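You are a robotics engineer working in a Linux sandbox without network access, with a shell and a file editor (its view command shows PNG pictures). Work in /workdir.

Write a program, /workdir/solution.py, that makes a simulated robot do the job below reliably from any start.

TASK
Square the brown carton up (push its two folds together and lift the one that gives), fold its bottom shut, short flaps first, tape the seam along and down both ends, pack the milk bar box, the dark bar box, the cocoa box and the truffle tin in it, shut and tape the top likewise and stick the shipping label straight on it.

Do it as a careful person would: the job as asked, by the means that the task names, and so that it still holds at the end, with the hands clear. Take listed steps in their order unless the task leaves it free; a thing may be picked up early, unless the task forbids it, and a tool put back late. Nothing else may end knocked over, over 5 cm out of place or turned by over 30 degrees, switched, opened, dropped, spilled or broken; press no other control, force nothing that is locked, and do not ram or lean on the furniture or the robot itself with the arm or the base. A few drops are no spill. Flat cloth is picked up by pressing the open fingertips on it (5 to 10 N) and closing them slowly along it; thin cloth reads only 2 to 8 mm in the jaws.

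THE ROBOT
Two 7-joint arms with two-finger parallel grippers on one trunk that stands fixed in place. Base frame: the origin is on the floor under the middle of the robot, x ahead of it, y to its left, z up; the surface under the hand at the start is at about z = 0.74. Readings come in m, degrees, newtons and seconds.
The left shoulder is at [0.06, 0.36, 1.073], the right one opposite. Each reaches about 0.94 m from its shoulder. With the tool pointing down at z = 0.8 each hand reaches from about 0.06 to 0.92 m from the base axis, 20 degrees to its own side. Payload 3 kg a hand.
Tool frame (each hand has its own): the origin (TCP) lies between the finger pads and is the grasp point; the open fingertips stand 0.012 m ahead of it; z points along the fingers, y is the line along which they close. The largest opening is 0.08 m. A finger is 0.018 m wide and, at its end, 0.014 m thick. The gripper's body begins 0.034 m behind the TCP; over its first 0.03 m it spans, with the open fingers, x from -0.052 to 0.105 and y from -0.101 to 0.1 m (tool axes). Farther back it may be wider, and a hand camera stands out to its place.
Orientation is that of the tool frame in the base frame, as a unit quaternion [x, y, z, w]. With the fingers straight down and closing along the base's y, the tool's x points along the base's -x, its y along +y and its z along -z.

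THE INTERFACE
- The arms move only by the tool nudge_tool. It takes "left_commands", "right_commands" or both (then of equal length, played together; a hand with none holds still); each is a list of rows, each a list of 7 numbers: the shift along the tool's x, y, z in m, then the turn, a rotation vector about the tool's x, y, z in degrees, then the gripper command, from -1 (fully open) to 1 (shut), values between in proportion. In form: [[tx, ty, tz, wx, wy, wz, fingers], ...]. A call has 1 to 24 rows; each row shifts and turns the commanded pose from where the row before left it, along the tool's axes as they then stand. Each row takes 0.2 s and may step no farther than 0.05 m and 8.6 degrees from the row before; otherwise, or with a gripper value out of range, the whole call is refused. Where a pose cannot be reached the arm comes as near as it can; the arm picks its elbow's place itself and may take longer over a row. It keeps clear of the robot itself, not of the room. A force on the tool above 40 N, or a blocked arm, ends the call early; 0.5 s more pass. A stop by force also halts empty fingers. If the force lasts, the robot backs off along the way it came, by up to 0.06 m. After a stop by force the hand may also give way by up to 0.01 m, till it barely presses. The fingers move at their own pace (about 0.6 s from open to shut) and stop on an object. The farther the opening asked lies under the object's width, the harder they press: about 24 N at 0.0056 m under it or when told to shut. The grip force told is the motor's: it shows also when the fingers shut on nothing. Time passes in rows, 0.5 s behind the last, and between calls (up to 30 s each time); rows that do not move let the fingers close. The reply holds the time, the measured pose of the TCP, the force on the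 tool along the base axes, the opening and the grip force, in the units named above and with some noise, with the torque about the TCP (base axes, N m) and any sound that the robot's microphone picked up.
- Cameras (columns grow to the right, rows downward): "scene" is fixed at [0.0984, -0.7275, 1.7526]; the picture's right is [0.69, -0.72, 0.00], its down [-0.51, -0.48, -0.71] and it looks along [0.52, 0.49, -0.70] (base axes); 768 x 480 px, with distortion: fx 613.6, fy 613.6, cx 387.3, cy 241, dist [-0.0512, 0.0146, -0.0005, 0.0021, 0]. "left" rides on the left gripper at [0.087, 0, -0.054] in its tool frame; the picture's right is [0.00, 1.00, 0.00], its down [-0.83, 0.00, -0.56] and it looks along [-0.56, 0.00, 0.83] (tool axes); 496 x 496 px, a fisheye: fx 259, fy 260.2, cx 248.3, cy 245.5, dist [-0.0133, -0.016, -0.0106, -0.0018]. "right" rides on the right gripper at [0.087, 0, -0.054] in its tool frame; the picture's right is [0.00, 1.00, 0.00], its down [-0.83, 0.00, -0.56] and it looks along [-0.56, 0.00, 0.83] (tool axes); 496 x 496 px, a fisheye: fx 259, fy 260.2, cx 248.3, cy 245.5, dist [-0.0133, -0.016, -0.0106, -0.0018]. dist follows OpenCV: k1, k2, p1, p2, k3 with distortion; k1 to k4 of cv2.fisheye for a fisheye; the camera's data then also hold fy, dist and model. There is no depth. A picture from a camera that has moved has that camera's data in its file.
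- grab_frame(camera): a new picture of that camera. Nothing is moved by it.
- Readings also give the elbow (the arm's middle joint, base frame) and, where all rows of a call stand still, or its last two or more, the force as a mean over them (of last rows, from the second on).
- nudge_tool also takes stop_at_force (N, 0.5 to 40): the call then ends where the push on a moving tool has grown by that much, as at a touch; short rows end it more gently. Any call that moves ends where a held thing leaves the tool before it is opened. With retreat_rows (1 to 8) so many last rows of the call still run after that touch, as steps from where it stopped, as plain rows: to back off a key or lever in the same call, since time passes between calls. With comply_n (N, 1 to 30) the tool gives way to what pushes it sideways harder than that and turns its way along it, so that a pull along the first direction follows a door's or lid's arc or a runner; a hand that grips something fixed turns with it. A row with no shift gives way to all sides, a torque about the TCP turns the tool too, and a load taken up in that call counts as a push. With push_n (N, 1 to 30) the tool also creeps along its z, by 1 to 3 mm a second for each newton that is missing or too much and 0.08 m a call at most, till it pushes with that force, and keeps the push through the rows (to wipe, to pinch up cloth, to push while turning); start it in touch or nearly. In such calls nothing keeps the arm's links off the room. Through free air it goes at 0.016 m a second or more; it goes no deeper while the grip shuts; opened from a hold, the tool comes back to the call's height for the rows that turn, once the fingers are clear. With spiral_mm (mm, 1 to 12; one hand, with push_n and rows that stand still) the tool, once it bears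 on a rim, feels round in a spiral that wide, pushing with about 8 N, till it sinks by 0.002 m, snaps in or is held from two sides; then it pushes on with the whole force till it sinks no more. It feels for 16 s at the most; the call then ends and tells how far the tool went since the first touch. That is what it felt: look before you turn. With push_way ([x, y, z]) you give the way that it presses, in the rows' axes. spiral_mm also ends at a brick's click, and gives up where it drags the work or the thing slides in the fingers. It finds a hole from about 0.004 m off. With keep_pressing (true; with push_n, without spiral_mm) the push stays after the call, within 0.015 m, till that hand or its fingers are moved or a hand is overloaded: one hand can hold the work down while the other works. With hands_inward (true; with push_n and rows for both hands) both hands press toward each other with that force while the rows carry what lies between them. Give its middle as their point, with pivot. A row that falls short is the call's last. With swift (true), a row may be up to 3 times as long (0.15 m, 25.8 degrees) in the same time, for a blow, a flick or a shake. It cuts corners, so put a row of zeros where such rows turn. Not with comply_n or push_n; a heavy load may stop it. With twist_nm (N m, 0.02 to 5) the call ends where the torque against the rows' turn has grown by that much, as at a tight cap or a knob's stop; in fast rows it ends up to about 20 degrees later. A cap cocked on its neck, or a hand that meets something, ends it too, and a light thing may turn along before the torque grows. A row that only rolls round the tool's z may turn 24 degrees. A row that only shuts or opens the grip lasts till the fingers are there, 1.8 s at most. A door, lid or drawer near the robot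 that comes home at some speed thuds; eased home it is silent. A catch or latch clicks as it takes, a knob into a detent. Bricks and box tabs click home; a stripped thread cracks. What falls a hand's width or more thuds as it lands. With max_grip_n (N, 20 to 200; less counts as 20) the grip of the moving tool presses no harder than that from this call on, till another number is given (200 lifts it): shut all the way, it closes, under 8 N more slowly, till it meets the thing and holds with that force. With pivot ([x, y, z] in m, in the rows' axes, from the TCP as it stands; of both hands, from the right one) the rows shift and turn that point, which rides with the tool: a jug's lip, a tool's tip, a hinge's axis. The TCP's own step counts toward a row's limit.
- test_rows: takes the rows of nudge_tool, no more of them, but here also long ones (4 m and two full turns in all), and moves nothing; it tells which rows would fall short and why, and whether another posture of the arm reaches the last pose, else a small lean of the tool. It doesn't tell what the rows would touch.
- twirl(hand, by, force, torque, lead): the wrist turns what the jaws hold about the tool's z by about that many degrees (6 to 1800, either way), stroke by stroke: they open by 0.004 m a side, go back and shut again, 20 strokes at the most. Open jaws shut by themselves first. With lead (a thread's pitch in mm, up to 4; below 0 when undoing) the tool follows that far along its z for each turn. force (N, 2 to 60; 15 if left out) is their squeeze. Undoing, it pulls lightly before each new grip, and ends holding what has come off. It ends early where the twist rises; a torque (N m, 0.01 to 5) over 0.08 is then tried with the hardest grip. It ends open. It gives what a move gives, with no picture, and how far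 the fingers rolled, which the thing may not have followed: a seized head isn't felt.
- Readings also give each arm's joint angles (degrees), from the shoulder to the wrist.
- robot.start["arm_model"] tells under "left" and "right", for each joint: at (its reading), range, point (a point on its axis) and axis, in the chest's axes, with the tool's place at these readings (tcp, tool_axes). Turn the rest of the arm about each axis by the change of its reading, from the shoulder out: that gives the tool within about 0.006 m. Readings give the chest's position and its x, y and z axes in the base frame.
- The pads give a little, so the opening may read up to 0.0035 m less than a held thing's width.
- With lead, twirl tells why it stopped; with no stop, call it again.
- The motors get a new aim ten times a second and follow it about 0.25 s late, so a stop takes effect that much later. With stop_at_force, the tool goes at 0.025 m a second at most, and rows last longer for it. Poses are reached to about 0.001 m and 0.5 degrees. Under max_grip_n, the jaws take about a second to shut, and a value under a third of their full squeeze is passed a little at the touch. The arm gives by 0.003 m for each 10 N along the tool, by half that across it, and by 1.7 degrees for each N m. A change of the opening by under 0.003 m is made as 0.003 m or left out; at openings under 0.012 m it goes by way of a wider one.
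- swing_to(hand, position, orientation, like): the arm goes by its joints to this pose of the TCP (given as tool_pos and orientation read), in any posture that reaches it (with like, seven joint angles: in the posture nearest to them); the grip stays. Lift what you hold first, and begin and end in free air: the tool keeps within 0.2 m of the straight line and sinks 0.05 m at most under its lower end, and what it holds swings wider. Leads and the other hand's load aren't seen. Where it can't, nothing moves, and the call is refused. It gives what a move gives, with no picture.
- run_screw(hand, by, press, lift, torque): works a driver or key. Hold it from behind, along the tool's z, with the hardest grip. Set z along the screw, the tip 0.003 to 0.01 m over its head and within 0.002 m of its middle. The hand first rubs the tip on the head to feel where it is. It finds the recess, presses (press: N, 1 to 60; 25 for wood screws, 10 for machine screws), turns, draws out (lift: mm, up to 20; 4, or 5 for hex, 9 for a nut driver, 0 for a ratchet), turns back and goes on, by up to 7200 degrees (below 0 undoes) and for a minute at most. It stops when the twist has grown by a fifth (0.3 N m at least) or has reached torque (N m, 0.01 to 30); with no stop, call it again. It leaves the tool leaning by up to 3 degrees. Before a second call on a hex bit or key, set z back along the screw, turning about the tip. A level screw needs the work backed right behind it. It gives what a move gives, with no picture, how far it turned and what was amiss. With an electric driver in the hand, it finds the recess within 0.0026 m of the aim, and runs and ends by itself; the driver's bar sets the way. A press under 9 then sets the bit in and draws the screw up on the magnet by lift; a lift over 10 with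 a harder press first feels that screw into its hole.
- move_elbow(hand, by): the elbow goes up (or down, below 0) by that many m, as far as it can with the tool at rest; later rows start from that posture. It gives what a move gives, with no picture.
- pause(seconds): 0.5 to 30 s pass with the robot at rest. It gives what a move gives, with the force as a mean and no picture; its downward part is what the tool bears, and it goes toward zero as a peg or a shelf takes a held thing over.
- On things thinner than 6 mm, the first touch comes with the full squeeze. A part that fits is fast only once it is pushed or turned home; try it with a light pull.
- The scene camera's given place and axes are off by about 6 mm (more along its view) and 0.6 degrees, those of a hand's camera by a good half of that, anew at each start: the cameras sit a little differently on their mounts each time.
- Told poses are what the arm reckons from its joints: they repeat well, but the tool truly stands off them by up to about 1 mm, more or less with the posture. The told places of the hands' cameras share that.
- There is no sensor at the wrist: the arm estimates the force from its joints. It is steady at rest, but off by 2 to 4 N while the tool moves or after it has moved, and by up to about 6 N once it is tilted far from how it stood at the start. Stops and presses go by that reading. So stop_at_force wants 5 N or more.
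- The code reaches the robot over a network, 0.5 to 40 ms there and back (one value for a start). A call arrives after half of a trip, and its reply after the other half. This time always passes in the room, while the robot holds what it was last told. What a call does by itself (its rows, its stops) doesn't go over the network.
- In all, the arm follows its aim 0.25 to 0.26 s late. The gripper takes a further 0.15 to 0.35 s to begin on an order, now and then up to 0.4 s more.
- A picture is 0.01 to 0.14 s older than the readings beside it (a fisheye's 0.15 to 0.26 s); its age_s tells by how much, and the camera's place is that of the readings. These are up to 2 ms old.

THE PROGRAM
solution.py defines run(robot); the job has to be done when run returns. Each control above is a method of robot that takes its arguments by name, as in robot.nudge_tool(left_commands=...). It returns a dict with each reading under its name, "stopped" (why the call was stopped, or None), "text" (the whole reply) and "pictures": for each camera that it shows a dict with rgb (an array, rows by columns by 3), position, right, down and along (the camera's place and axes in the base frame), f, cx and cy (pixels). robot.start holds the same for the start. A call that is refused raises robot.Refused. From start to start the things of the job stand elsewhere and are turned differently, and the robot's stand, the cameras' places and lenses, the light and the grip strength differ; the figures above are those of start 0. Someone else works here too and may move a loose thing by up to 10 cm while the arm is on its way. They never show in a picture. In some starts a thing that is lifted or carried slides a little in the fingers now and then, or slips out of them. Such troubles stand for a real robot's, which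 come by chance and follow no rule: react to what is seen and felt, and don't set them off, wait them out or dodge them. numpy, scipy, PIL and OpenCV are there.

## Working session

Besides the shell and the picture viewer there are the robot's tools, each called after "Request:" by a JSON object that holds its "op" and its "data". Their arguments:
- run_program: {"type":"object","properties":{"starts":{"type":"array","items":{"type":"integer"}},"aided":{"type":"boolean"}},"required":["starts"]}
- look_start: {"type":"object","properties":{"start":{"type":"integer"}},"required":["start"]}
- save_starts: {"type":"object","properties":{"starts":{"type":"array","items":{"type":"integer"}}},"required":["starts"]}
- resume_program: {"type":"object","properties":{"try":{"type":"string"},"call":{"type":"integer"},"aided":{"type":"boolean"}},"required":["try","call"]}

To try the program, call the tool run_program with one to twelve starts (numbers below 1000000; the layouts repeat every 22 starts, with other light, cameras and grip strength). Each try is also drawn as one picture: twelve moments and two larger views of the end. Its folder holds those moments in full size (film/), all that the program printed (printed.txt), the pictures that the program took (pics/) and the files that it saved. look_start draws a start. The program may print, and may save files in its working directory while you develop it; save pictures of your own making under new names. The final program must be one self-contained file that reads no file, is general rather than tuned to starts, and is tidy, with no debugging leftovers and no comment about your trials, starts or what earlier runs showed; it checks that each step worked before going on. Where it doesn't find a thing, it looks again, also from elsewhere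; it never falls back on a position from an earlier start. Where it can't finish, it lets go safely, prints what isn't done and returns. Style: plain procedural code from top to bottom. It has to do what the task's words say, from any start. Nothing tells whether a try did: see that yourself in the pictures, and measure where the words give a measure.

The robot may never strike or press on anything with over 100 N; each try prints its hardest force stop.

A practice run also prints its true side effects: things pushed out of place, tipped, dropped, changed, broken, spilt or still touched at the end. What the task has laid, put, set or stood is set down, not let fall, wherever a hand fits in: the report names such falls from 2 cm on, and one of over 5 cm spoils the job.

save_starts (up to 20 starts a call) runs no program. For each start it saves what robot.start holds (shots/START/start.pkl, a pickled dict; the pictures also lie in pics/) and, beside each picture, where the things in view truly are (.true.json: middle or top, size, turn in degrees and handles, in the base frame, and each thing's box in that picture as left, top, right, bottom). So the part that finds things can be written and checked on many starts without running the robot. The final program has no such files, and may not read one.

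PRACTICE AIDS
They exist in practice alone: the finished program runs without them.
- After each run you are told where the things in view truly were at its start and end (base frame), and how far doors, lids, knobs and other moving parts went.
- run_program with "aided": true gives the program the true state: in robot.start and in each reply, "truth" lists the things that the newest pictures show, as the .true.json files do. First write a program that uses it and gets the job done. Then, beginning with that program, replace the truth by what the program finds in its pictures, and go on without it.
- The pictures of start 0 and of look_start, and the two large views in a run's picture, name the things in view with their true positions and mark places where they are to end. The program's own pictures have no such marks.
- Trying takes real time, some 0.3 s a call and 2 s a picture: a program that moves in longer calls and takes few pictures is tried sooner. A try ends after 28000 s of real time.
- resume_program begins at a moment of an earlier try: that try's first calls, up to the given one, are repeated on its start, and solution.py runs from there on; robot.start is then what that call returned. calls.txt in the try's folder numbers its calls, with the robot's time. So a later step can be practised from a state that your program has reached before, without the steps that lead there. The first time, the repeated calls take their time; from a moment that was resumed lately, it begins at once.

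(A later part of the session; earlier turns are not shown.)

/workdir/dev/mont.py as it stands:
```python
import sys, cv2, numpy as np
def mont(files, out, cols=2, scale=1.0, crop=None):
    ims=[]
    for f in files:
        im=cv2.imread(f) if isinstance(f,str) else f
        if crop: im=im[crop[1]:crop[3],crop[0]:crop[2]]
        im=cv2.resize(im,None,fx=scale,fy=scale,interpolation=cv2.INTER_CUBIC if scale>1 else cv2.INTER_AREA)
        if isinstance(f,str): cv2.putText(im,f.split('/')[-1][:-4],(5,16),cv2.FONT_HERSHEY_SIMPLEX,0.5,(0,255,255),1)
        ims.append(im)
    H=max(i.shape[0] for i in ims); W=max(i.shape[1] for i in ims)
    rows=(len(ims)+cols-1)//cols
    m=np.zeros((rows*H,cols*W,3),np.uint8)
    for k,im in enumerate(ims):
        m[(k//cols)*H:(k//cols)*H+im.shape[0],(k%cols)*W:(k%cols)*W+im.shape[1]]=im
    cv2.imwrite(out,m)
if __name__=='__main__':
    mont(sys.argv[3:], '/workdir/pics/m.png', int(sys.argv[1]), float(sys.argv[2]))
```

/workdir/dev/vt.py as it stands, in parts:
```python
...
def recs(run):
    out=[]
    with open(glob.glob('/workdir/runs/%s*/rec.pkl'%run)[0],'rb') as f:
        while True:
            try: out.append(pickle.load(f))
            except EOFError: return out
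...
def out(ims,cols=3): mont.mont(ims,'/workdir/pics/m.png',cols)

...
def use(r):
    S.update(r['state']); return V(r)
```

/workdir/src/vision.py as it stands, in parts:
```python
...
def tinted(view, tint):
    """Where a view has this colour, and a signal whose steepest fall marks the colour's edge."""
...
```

```bash
cd /workdir && cat src/mk.py src/devlog.py src/devrun.py src/devvision.py src/dry.py; cat /tmp/ed1.py; cat dev/vt.py; cat /tmp/t29.py
```

```text
"""mk.py truth|vision [last] [run step] [extra.py] : build solution.py"""
import sys,glob,pickle
a=sys.argv[1:]
extra=[x for x in a if x.endswith('.py')]; a=[x for x in a if not x.endswith('.py')]
last=int(a[1]) if len(a)>1 else 99
res=b''
if len(a)>3:
    f=glob.glob('/workdir/runs/%s*/**/state%02d.pkl'%(a[2],int(a[3])),recursive=True)[0]; res=open(f,'rb').read()
    print('resume',f.split('/')[3],'call',pickle.loads(res)[1]['S']['calls']-1)
m=pickle.load(open('/workdir/shots/11/start.pkl','rb'))['arm_model']
src=lambda n:open('/workdir/src/'+n).read()
s=src('core.py')+src('devlog.py')+src('vision.py')+src('job.py')+src('devvision.py')+src('devrun.py')+''.join(src(x) for x in extra)+'\nLAST = %d\nRESUME = %r\nMODEL = %r\n'%(last,res,m)
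open('/workdir/solution.py','w').write(s)
compile(s,'s','exec')

np.set_printoptions(precision=3, suppress=True, linewidth=170)


class Truth(dict):
    def __missing__(self, key):
        return dict(centre=[0, 0, 0], yaw=0, tilt=0, foot_top_z=0, now=0)


TRUTH = Truth()


def log_reply(r):
    for t in r.get('truth', []) or []:
        old = TRUTH.get(t['name'])
        if old and t['name'] in GOODS + ('red tape gun', 'brown carton', 'label feeder') and not S['loads'] and np.linalg.norm(vec(*t['centre']) - old['centre']) > 0.012 and abs(t['centre'][2] - old['centre'][2]) < 0.003:
            log('MOVED', t['name'], old['centre'], old.get('yaw'), t['centre'], t.get('yaw'))
        TRUTH[t['name']] = dict(t, t=S['reply']['time_s'])
    S['calls'] = S.get('calls', 0) + 1
    for l in r['text'].split('\n'):
        if 'out of reach' in l or l.startswith('stopped') or ('heard' in l and 'rip' not in l):
            if 'as was asked' not in l: log('>>', l[:170])
    for h in HANDS:
        if h + '_joint angles' in r and 'model' in S:
            q = np.array(r[h + '_joint angles']); rg = S['model'][h]['range']
            m = np.minimum(q - rg[:, 0], rg[:, 1] - q)
            key = (h, int(np.argmin(m)), S.get('phase'))
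            if m.min() < 6 and key not in S.setdefault('warned', set()):
                S['warned'].add(key); log('LIMIT', h, np.round(q).astype(int).tolist())


def log(*a):
    with open('log.txt', 'a') as fh:
        print('#%d' % (S['calls'] - 1), *a, file=fh)


def tflaps():
    t = S['reply']['time_s']
    sh = lambda n: ''.join('K' if w == 'back' else w[0].upper() for w in n.split()[2:4])
    return ' '.join('%s=%.0f' % (sh(n), v['now']) for n, v in sorted(TRUTH.items()) if 'now' in v and t - v['t'] < 3 and 'KW' != sh(n) != 'RW')


def dev(h, R=np.eye(3)):
    p, Q = S['aim'][h]
    return 'dp%s dr%s F%s g%.1f/%.0f' % (np.round(R.T @ (S['at'][h][0] - p) * 1000, 1), np.round(R.T @ Q @ turn_between(Q, S['at'][h][1]), 1), np.round(R.T @ reading(h, 'force')).astype(int), reading(h, 'finger_gap') * 1e3, reading(h, 'finger_force'))


def dev_step(i, job):
    import pickle
    if RESUME and i == 0:
        S['first'], state = pickle.loads(RESUME)
        first = S['first']; S.update(state['S']); TRUTH.update(state['T']); S['first'] = first
    if i < S.get('first', 0) or i > LAST:
        return False
    S['phase'] = i
    keep = {k: v for k, v in S.items() if k not in ('robot', 'reply', 'at', 'model', 'warned')}
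    pickle.dump((i, {'S': keep, 'T': dict(TRUTH)}), open('state%02d.pkl' % i, 'wb'))
    log('=== step', i, job[i][0] if i < len(job) else 'end', 't=%.0f' % S['reply']['time_s'])
    return i < LAST


def dev_trouble():
    import traceback
    log('TROUBLE', ' < '.join('%s:%d' % (f.name, f.lineno) for f in traceback.extract_tb(__import__('sys').exc_info()[2])[::-1]), __import__('sys').exc_info()[1])
    log(dev('left'), reading('left', 'joint angles').astype(int), dev('right'), reading('right', 'joint angles').astype(int))
    if TRUTH:
        call('grab_frame', camera='scene')
        log(tflaps(), {n[:5]: (t['centre'], t.get('yaw'), t.get('tilt')) for n, t in TRUTH.items() if n in GOODS + ('red tape gun', 'brown carton')})


def gun_off():
    if TRUTH:
        picture('right')
        t = TRUTH['red tape gun']; p, R = on(S['at']['right'], (-GUN_GRASP[1].T @ GUN_GRASP[0], GUN_GRASP[1].T))
        log('gun off', (R.T @ (t['centre'] - p) * 1e3).round(1), (R.T @ (t['handles'][0] - p) * 1e3 + (94, 16, 0)).round(1), 'g%.1f' % (reading('right', 'finger_gap') * 1e3))


def held_off(name):
    if TRUTH:
        g = grasp_on(*PACKING[name][:3]); p, R = on(S['at']['left'], (g[1].T @ (half_size(name)[2] * Z - g[0]), g[1].T))
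        log('held off', (R.T @ (TRUTH[name]['centre'] - p) * 1e3).round(1), 'tilt %.0f true %.0f' % (math.degrees(math.acos(R[2, 2])), TRUTH[name]['tilt']))


def hang_off():
    if TRUTH:
        call('grab_frame', camera='scene'); t = TRUTH['red tape gun']
        d = unit(vec(*t['centre']) - t['handles'][0])
        log('hang', S['at']['right'][0], 'dir', d, 'tilt', t['tilt'], 'yaw', t['yaw'], 'handle-tcp %.1f' % (1e3 * np.linalg.norm(t['handles'][0] - S['at']['right'][0])), 'age %.0f' % (S['reply']['time_s'] - t['t']), dev('right'))


def keep_shot(hand, shot):
    import pickle
    meta = {k: v for k, v in shot.items() if k != 'rgb'}
    with open('rec.pkl', 'ab') as fh:
        pickle.dump(dict(meta, rgb=shot['rgb'], hand=hand, tool=S['at'][hand], jaws=float(reading(hand, 'finger_gap')), truth=dict(TRUTH), t=S['reply']['time_s'],
                         call=S['calls'] - 1, phase=S.get('phase'), state={k: v for k, v in S.items() if k in ('box', 'goods', 'gun', 'label', 'lying', 'edges', 'mounts', 'at')}), fh)


def true_place(f, a):
    T = TRUTH
    if f == 'find_lying' and TRUTH['brown carton left wall']['now'] < 20:
        l, k = vec(*T['brown carton left wall']['centre']), vec(*T['brown carton back wall']['centre'])
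        d = unit((l - k)[:2])
        return vec(*(k[:2] + d * 0.1499), math.degrees(math.atan2(-d[0], d[1])))
    if f == 'find_box':
        t, k = T['brown carton'], T['brown carton back wall']
        return vec(*((vec(*t['centre']) + vec(*k['centre'])) / 2)[:2], t['yaw'])
    t = T[{'find_lying': 'brown carton', 'find_gun': 'red tape gun', 'find_label': 'shipping label'}.get(f) or a[1]]
    return vec(*t['centre'][:2], t['yaw'] + 90 * (f in ('find_lying', 'find_label')))


def checked(f):
    def g(*a):
        r = f(*a)
        n = f.__name__
        name = a[1][:5] if n == 'find_good' else n[5:]
        if r is None:
            log(name, 'NOT SEEN q%.2f' % S['support'])
            return r
        x = r['place'] if n == 'find_box' else r[0] if n in ('find_lying', 'find_gun') else r
        more = ' a%.0f %s' % (r['a'], r['flaps'].round().astype(int)) if n == 'find_box' else ' a%.0f' % r[1] if n == 'find_lying' else ' face %d' % r[1] if n == 'find_gun' else ''
        try:
            e = (x - true_place(n, a)) * vec(1e3, 1e3, 1) if TRUTH else np.zeros(3)
            e[2] = 0 if 'truf' in name else (e[2] + 90) % 180 - 90
            if n == 'find_box':
                w = ['right top', 'left top', 'back top', 'front top'] if r['floored'] else ['left bottom', 'right bottom', 'back bottom', 'front bottom']
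                more += ' true a%.0f %s' % (180 - TRUTH['brown carton back wall']['now'], [round(TRUTH.get('brown carton %s flap' % k, {}).get('now', 999)) for k in w])
        except (KeyError, ValueError):
            e = np.zeros(3)
        if n != 'find_good' or np.abs(e).max() > 3.5 or S['support'] < 0.65:
            log('%s (%.3f %.3f %.0f) e(%.1f %.1f %.1f) q%.2f%s' % (name, *x, *e, S['support'], more))
        return r
    return g


find_lying, find_box, find_good, find_gun, find_label = map(checked, (find_lying, find_box, find_good, find_gun, find_label))
"""kinematic dry run of solution.py"""
import sys,pickle,os,numpy as np,runpy,time
sys.path.insert(0,'/workdir/dev')
import kin,lay
from scipy.spatial.transform import Rotation as Rot
os.makedirs('/tmp/dry',exist_ok=True); os.chdir('/tmp/dry')
G={}; exec(compile(open('/workdir/solution.py').read(),'solution.py','exec'),G)
s=int(sys.argv[1]); st=pickle.load(open('/workdir/shots/%d/start.pkl'%s,'rb')); T=lay.truth(s)
T.setdefault('red tape gun',dict(name='red tape gun',centre=[0.78,-0.6,0.769],yaw=0))
T.setdefault('brown carton',dict(name='brown carton',centre=[0.72,-0.2,0.769],yaw=-90))
class R:
    class Refused(Exception): pass
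    def __init__(s):
        s.q={h:np.array(st[h+'_joint angles']) for h in('left','right')}; s.p={h:(np.array(st[h+'_tool_pos']),Rot.from_quat(st[h+'_orientation']).as_matrix()) for h in s.q}
        s.g={h:0.08 for h in s.q}; s.t=0; s.start=dict(s.rep(),**{k:st[k] for k in('arm_model','chest position')},truth=list(T.values())); s.n=0
    def rep(s,text='heard: rip snap'):
        r=dict(stopped=None,text='heard: rip',time_s=s.t)
        for h in s.q: r.update({h+'_tool_pos':s.p[h][0].tolist(),h+'_orientation':Rot.from_matrix(s.p[h][1]).as_quat().tolist(),h+'_force':[0,0,0],h+'_wrist_torque':[0,0,0],h+'_finger_gap':s.g[h],h+'_finger_force':0,h+'_joint angles':s.q[h].tolist()})
        return r
    def nudge_tool(s,**k):
        for h in s.q:
            for r in k.get(h+'_commands',[]):
                assert np.linalg.norm(r[:3])<=0.05 and np.linalg.norm(r[3:6])<=8.6
                p,Q=s.p[h]; s.p[h]=(p+Q@r[:3],Q@Rot.from_rotvec(np.radians(r[3:6])).as_matrix()); s.t+=0.2
                q,e=kin.ik(h,*s.p[h],s.q[h],it=30,margin=1); 
                if e>0.002: 
                    f=sys._getframe(1); n=[]
                    while f and len(n)<6: n.append('%s:%d'%(f.f_code.co_name,f.f_lineno)); f=f.f_back
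                    n=[x for x in n if x.split(':')[0] not in('call','go','go_one','go_both')][:2]
                    if (h,n)!=getattr(s,'lastw',0): print('   !! short',h,'%.3f'%e,n,np.round(s.p[h][0],3),np.round(q).astype(int).tolist())
                    s.lastw=(h,n)
                s.q[h]=q; g=(1-r[6])*0.04
                if g==0 and getattr(s,'shut',{}).get(h): g=s.g[h]
                s.shut=dict(getattr(s,'shut',{}),**{h:r[6]==1})
                if g==0:
                    names=[];f=sys._getframe(1)
                    while f: names.append(f.f_code.co_name); loc=f.f_locals if f.f_code.co_name=='take_good' else None; g=loc['width'] if loc else g; f=f.f_back
                    g=g or (0.022 if 'take_gun' in names else 0.0032)
                s.g[h]=g
        return dict(s.rep(),stopped='as was asked') if k.get('stop_at_force')==6 else s.rep()
    def swing_to(s,hand,position,orientation,like): s.q[hand]=np.array(like); return s.rep()
    def pause(s,seconds): return s.rep()
    def grab_frame(s,camera): return dict(stopped=None,text='',pictures={camera:None})
def fl(v,p,a):
    if p is None:
        t=T['brown carton']; return np.array([*t['centre'][:2],t['yaw']+90]),2
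    return None if G['S']['ceiling']==0.26 else (p,a)
tp=lambda n,d=0:np.array([*T[n]['centre'][:2],T[n]['yaw']+d])
G.update(find_lying=fl,find_box=lambda v,g:g,picture=lambda h:None,calibrate=lambda *a:None,find_grasp=lambda v,n,g:g,share_inside=lambda *a:1,find_stuck_label=lambda v,g:g,gun_off=lambda:0,held_off=lambda n:0,
  find_good=lambda v,n,g=None: tp(n) if g is None else g, find_gun=lambda v,g=None: (tp('red tape gun'),1) if g is None else g,bare_stretches=lambda v:set(),hang_off=lambda:0, find_label=lambda v,g=None:tp('shipping label',90))
G['S']['support']=1
G['find_edges']=lambda v:EDG.get(s,(0.54,0.36))
EDG={8:(0.53,0.27),14:(0.53,0.33),2:(0.588,0.42)}
G['log']=lambda *a: print(*a) if a[0] in('move','slide','astray','TROUBLE','LIMIT') or len(sys.argv)>2 else None
t=time.time(); G['run'](R()); print('cpu %.1f'%(time.time()-t))
import re
def sub(path, old, new, count=1):
    s=open(path).read()
    assert s.count(old)>=1, (path, old[:60])
    assert count!=1 or s.count(old)==1, ('multi', path, old[:60])
    open(path,'w').write(s.replace(old,new))
def between(path, start, end, new):
    s=open(path).read()
    i=s.index(start); j=s.index(end,i) if end else len(s)
    open(path,'w').write(s[:i]+new+s[j:])
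C,V,J=('/workdir/src/%s.py'%n for n in ('core','vision','job'))
"""vision test harness"""
import sys,pickle,glob,time,numpy as np,cv2
sys.path.insert(0,'/workdir/dev')
import mont
src=lambda n:open('/workdir/src/'+n).read()
G=globals(); exec(compile(src('core.py')+src('vision.py')+src('job.py'),'v','exec'),G)
from scipy.ndimage import map_coordinates
np.set_printoptions(precision=3,suppress=True,linewidth=170)
log=lambda *a:None
def recs(run):
    out=[]
    with open(glob.glob('/workdir/runs/%s*/rec.pkl'%run)[0],'rb') as f:
        while True:
            try: out.append(pickle.load(f))
            except EOFError: return out
def reset(): S['mounts']={h:(np.zeros(3),np.eye(3)) for h in HANDS}
reset()
def V(v): return make_view(v['hand'],v,v['tool'],v['jaws'])
def show(view,solids,tint,k=3,size=None,reach=3):
    px=project(view,np.vstack(solids)); c=((px.min(0)+px.max(0))/2); r=(size or (px.max(0)-px.min(0)).max()/2+14)
    k=400/(2*r); M=np.array([[k,0,200-k*c[0]],[0,k,200-k*c[1]]])
    im=np.clip(view['rgb']*120,0,255).astype(np.uint8)[:,:,::-1].copy()
    im[view['free']==0]//=2
    im=cv2.warpAffine(im,M,(400,400),flags=cv2.INTER_CUBIC)
    mix,n,t,tot=match_edges(view,tint,solids,reach); at=project(view,mix@np.vstack(solids))
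    for s in solids:
        l=s[rim(view,s)]; l=(l[:,None]+(np.roll(l,-1,0)-l)[:,None]*np.linspace(0,0.8,5)[:,None]).reshape(-1,3)
        cv2.polylines(im,[np.round((project(view,l)@M[:,:2].T+M[:,2])*16).astype(np.int32)],True,(255,255,0),1,cv2.LINE_AA,4)
    for p in t@M[:,:2].T+M[:,2]: cv2.circle(im,tuple(np.round(p*16).astype(int).tolist()),20,(255,0,255),-1,cv2.LINE_AA,4)
    return im
def out(ims,cols=3): mont.mont(ims,'/workdir/pics/m.png',cols)

def tfl(T,floored):
    n=['right top','left top','back top','front top'] if floored else ['left bottom','right bottom','back bottom','front bottom']
    return np.array([T.get('brown carton %s flap'%x,{}).get('now',np.nan) for x in n])

def use(r):
    S.update(r['state']); return V(r)
exec(open('/workdir/dev/vt.py').read())
ims=[]
for run in sys.argv[1:]:
    for r in recs(run):
        if r['hand']=='right' and r['phase'] in (6,16) and 0.03<r['jaws']<0.07:
            t=r['truth']['red tape gun']; v=use(r); o=[]
            log=lambda *a:o.append(a[-1])
            t0=time.time(); g=find_gun([v],None)
            tr=vec(*t['centre'][:2],t['yaw'])
            print(run,r['call'],t['tilt'],o,g and (((g[0]-tr)*vec(1e3,1e3,1)).round(1),g[1]),'%.1fs'%(time.time()-t0))
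            if g and t['tilt']>90 and len(ims)<3: ims.append(show(v,gun_shape(g[1])(g[0]),'red'))
out(ims,3)
```

```bash
cd /workdir && cat > /tmp/t30.py <<'E'
exec(open('/workdir/dev/vt.py').read())
ims=[]
for run in sys.argv[1:]:
    for r in recs(run):
        if r['hand']=='right' and r['phase'] in (6,16) and r['jaws']<0.03 and r['jaws']>0.01:
            v=use(r); m=tinted(v,'red')[0]
            im=r['rgb'][:,:,::-1].copy()
            cs,_=cv2.findContours((m>0.5).astype(np.uint8),cv2.RETR_LIST,cv2.CHAIN_APPROX_NONE); cv2.drawContours(im,cs,-1,(255,255,0),1)
            cv2.putText(im,'%s %d'%(run[4:],r['call']),(5,20),0,0.7,(0,255,0),2)
            ims.append(cv2.resize(im,(330,330)))
out(ims[:12],4)
E
python3 /tmp/t30.py 069_start4 069_start2 069_start9 069_start14
```

```text
(no output)
```

View /workdir/pics/m.png

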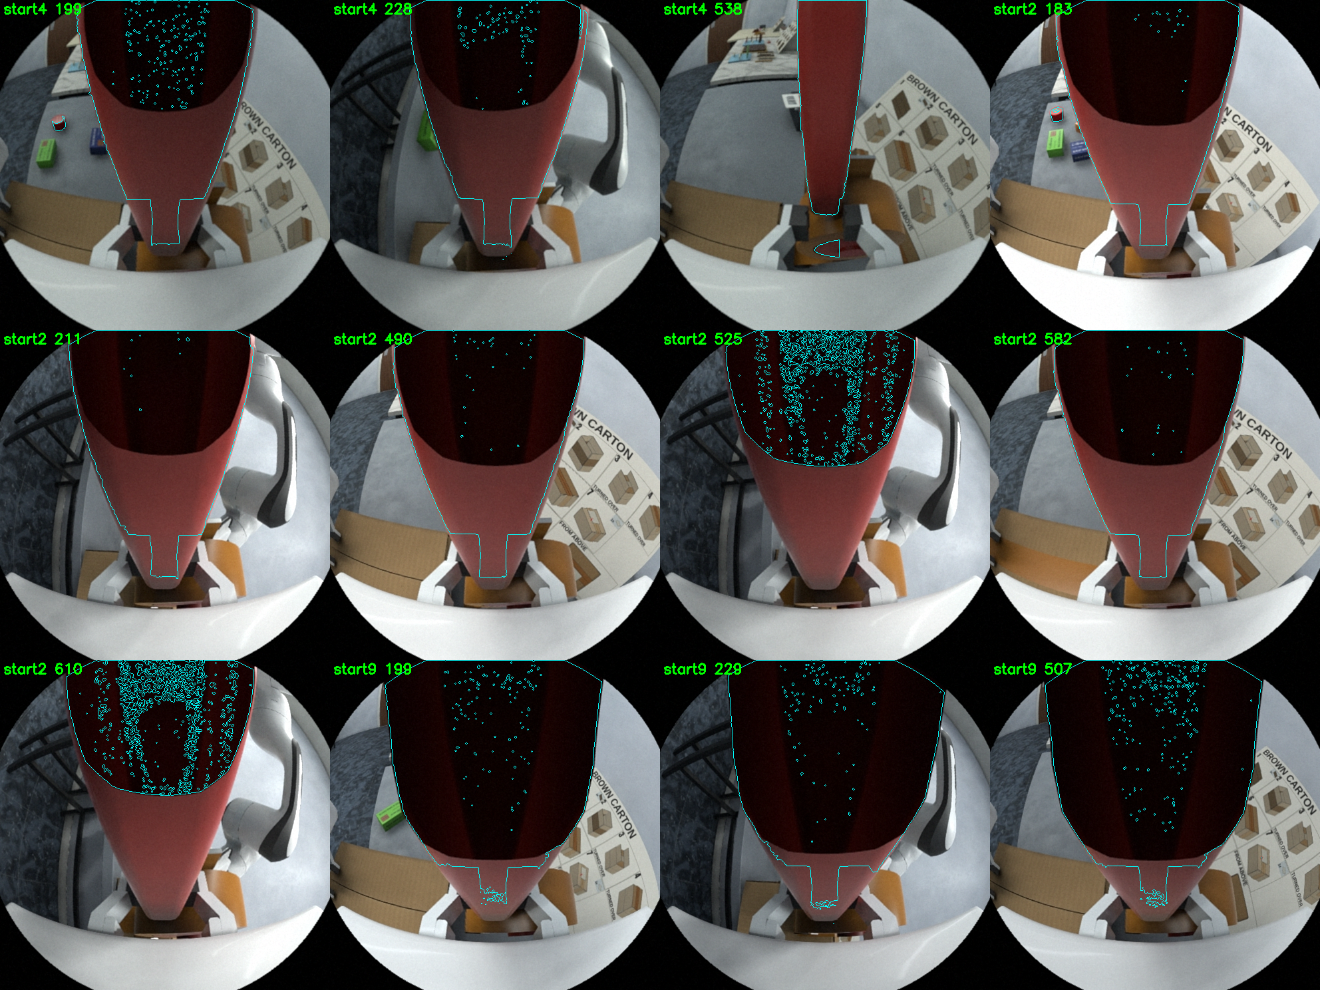

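```bash
cd /workdir && grep -h "gun off\|gun grip" runs/069_start{2,4,10}/log.txt; echo; grep -n "TROUBLE\|>>" runs/069_start{2,4,10}/log.txt | cut -c1-230; grep -h "held off" runs/069_start{2,4,10}/log.txt
```

```text
#35 gun grip dp[-1.2 -0.9 -0.6] dr[ 0.  -0.1 -0.2] F[ 0 -1  1] g21.9/37
#171 gun grip dp[-1.  -1.2  0.7] dr[-0.   0.1  0.4] F[-2 -1  1] g21.9/36
#183 gun off [1.4 1.7 1. ] g21.9
#211 gun off [0.7 0.6 0.3] g21.9
#478 gun grip dp[-0.  -0.1  0.1] dr[-0.2  0.1  0.1] F[ 0 -1  1] g21.9/37
#490 gun off [-0.4  1.4  1. ] g21.9
#525 gun off [-0.9  0.6  0.6] g21.9
#570 gun grip dp[ 0.2 -0.5 -0.3] dr[-0.1  0.3 -0. ] F[-1 -1  2] g21.9/36
#582 gun off [0.3 1.3 1.2] g21.9
#610 gun off [-0.   1.1  1.6] g21.9
#51 gun grip dp[-0.7 -0.3 -0.8] dr[-0.   0.2 -0.5] F[ 0  0 -1] g21.8/44
#187 gun grip dp[ 0.9  0.1 -1.2] dr[-0.  0. -0.] F[-1  1  0] g21.8/44
#199 gun off [-1.3  0.9  0.9] g21.8
#228 gun off [-1.8  1.1  1.5] g21.8
#527 gun grip dp[-0.4 -0.5  0.6] dr[-0.  -0.1  0.2] F[ 2  0 -1] g21.8/44
#538 gun off [  1.4   0.  -25.8] g21.5
#202 gun grip dp[-0.   0.8 -0.1] dr[0.1 0.  0. ] F[-1  1  0] g21.9/36
#213 gun off [-1.   1.2 -0.4] g21.9
#243 gun off [-0.5  1.7 -0.6] g21.9
#559 gun grip dp[-0.4  0.2 -0.4] dr[ 0.1  0.1 -0.1] F[-1  1  1] g21.9/36

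runs/069_start2/log.txt:45:#217 >> heard: snap
runs/069_start2/log.txt:106:#531 >> heard: snap
runs/069_start2/log.txt:111:#554 TROUBLE expect:23 < tape_seam:1123 < attempt:1564 the tape does not hold all along
runs/069_start2/log.txt:120:#595 >> heard: snap
runs/069_start2/log.txt:122:#616 >> heard: snap
runs/069_start4/log.txt:44:#234 >> heard: snap
runs/069_start4/log.txt:84:#426 >> heard: thud
runs/069_start4/log.txt:85:#426 >> stopped in row 21 (left hand): the held thing left the tool; the commanded pose is now the measured one
runs/069_start4/log.txt:86:#426 TROUBLE expect:23 < go:184 < go_one:194 < travel:220 < stow:1415 < pack:1449 < attempt:1564 a move was stopped: stopped in row 21 (left hand): the held thing left the tool; the commanded pose is now
runs/069_start4/log.txt:113:#550 >> heard: snap
runs/069_start4/log.txt:114:#550 >> stopped in row 6 (right hand): the held thing left the tool; the commanded pose is now the measured one
runs/069_start4/log.txt:115:#550 TROUBLE expect:23 < go:184 < go_one:194 < roll_on:1052 < tape_seam:1089 < attempt:1564 a move was stopped: stopped in row 6 (right hand): the held thing left the tool; the commanded pose is now the
runs/069_start4/log.txt:123:#578 TROUBLE peer:748 < look_at_gun:1002 < take_gun:1026 < tape_seam:1072 < attempt:1564 the tape gun is not to be seen
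runs/069_start4/log.txt:131:#603 TROUBLE peer:748 < look_at_gun:1002 < take_gun:1026 < tape_seam:1072 < attempt:1564 the tape gun is not to be seen
runs/069_start4/log.txt:139:#628 TROUBLE peer:748 < look_at_gun:1002 < take_gun:1026 < tape_seam:1072 < attempt:1564 the tape gun is not to be seen
runs/069_start10/log.txt:46:#249 >> heard: snap
runs/069_start10/log.txt:93:#470 TROUBLE expect:23 < fold_short_flaps:960 < attempt:1564 a short flap stands up
runs/069_start10/log.txt:98:#494 TROUBLE expect:23 < fold_short_flaps:960 < attempt:1564 a short flap stands up
runs/069_start10/log.txt:115:#561 >> heard: thud
runs/069_start10/log.txt:116:#561 >> stopped in row 6 (right hand): the held thing left the tool; the commanded pose is now the measured one
runs/069_start10/log.txt:117:#561 TROUBLE expect:23 < go:184 < go_one:194 < take_gun:1021 < tape_seam:1072 < attempt:1564 a move was stopped: stopped in row 6 (right hand): the held thing left the tool; the commanded pose is now t
runs/069_start10/log.txt:129:#610 TROUBLE take_gun:1027 < tape_seam:1072 < attempt:1564 the tape gun could not be taken
runs/069_start10/log.txt:141:#660 TROUBLE take_gun:1027 < tape_seam:1072 < attempt:1564 the tape gun could not be taken
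runs/069_start10/log.txt:153:#710 TROUBLE take_gun:1027 < tape_seam:1072 < attempt:1564 the tape gun could not be taken
#307 held off [-0.3  0.2 -0.1] tilt 19 true 19
#311 held off [ 0.1  0.9 -0.9] tilt 22 true 22
#340 held off [ 1.1 -0.1 -0.1] tilt 6 true 6
#344 held off [ 1.4  0.4 -0.7] tilt 22 true 22
#374 held off [1.4 0.5 0.1] tilt 6 true 6
#378 held off [ 1.1  0.2 -0.4] tilt 24 true 24
#406 held off [-0.4 -0.1 -0.3] tilt 6 true 6
#410 held off [-0.5 -0.1 -0.4] tilt 0 true 1
#332 held off [-1.9 -0.2 -0.8] tilt 19 true 19
#336 held off [-1.9 -0.5  0.4] tilt 22 true 22
#364 held off [-1.7 -0.1 -1. ] tilt 6 true 6
#368 held off [-1.7 -0.  -0. ] tilt 22 true 22
#397 held off [-0.5 -0.2 -0. ] tilt 6 true 6
#401 held off [-0.5 -0.5 -0.4] tilt 24 true 24
#455 held off [ 2.3 -0.5 -0.3] tilt 6 true 6
#459 held off [ 1.8 -0.2 -0.4] tilt 0 true 0
#339 held off [-2.5  0.1  0.4] tilt 19 true 19
#343 held off [-2.6 -0.   0.3] tilt 22 true 22
#373 held off [-0.5 -0.3  0.1] tilt 6 true 6
#377 held off [-0.9  0.1  0.7] tilt 22 true 22
#406 held off [ 1.4  0.2 -1.6] tilt 6 true 6
#410 held off [ 1.8 -0.2 -1. ] tilt 24 true 24
#439 held off [ 2.   0.4 -0.2] tilt 6 true 6
#443 held off [ 2.3  0.5 -0.7] tilt 0 true 0
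```

```bash
cd /workdir && sed -n 98,128p runs/069_start2/log.txt | cut -c1-250
```

```text
#472 box (0.682 -0.200 -19) e(-2.6 0.4 0.3) q0.90 a93 [84 79 49 45] true a87 [89, 89, 51, 46]
#472 === step 16 taping the top t=793
#476 gun (0.829 -0.628 -0) e(1.0 -1.0 -0.3) q0.95
#478 gun grip dp[-0.  -0.1  0.1] dr[-0.2  0.1  0.1] F[ 0 -1  1] g21.9/37
#486 hold dp[-0.4 -1.4  5.3] dr[-0.  -0.1 -0.3] F[-2  2 11] g30.7/1
#490 gun off [-0.4  1.4  1. ] g21.9
#503 side hold dp[ 0.5 -0.4  9.8] dr[-0.2 -0.2  0.1] F[-2  0 19] g60.6/1
#525 gun off [-0.9  0.6  0.6] g21.9
#531 >> heard: snap
#531 cut 50.0 heard: snap 6 6 6 4 4 4 4 4 4 6 6* 6 6 6 - 6 6 6
#535 swing left [0.5  0.4  1.08] [-56 -28  47 137  22  64 -23] [ -5 -18   0 137   0  61  -5]
#546 gun (0.825 -0.529 11) e(1.3 -0.2 0.5) q1.00
#554 box (0.683 -0.199 -19) e(-2.6 0.5 -0.1) q0.94 a93 [85 81 86 87] true a87 [90, 90, 90, 90]
#554 TROUBLE expect:23 < tape_seam:1123 < attempt:1564 the tape does not hold all along
#554 dp[-0.1  0.4  0.5] dr[-0.   0.   0.1] F[ 0 -1 -1] g80.0/0 [ 18   9  23 105  -3  58  -1] dp[0.2 0.  0.1] dr[-0.   0.1 -0.1] F[-1  0  0] g80.0/0 [-27 -18  25 133  15  58 -55]
#555 KB=90 KT=90 FB=90 FT=90 LT=90 LW=87 RT=90 {'brown': ([0.664, -0.273, 0.792], 161.0, 90), 'milk ': ([0.734, -0.235, 0.765], 71.0, 0), 'dark ': ([0.626, -0.199, 0.765], -108.0, 0), 'cocoa': ([0.682, -0.212, 0.761], 70.0, 0), 'truff': ([0.683, -0.2
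#564 box (0.683 -0.199 -19) e(-2.6 0.3 -0.1) q0.93 a93 [85 81 85 86] true a87 [90, 90, 90, 90]
#568 gun (0.825 -0.529 12) e(1.3 -0.2 0.6) q0.95
#570 gun grip dp[ 0.2 -0.5 -0.3] dr[-0.1  0.3 -0. ] F[-1 -1  2] g21.9/36
#578 hold dp[-0.1 -1.8  5.5] dr[-0.2 -0.2 -0.2] F[-2  1 10] g30.1/1
#582 gun off [0.3 1.3 1.2] g21.9
#593 side hold dp[-0.3 -1.2  9.9] dr[ 0.1 -0.3 -0.3] F[-6  3 20] g60.2/1
#595 >> heard: snap
#610 gun off [-0.   1.1  1.6] g21.9
#616 >> heard: snap
#616 cut 50.0 heard: ripheard: snap 6 6 6 1 1 1 1 1 1S 1 1 1 1 1 4 2 2 2
#620 swing left [0.5  0.4  1.08] [-56 -27  47 136  22  64 -23] [ -5 -18   0 137   0  61  -5]
#631 gun (0.828 -0.530 11) e(2.0 -0.8 0.3) q1.00
#639 box (0.685 -0.198 -20) e(-2.3 0.3 -0.0) q0.95 a92 [85 81 86 86] true a88 [90, 90, 90, 90]
#639 === step 17 sticking the label on t=1059
#643 label (0.914 0.197 15) e(-1.0 -1.8 -0.6) q1.00
```

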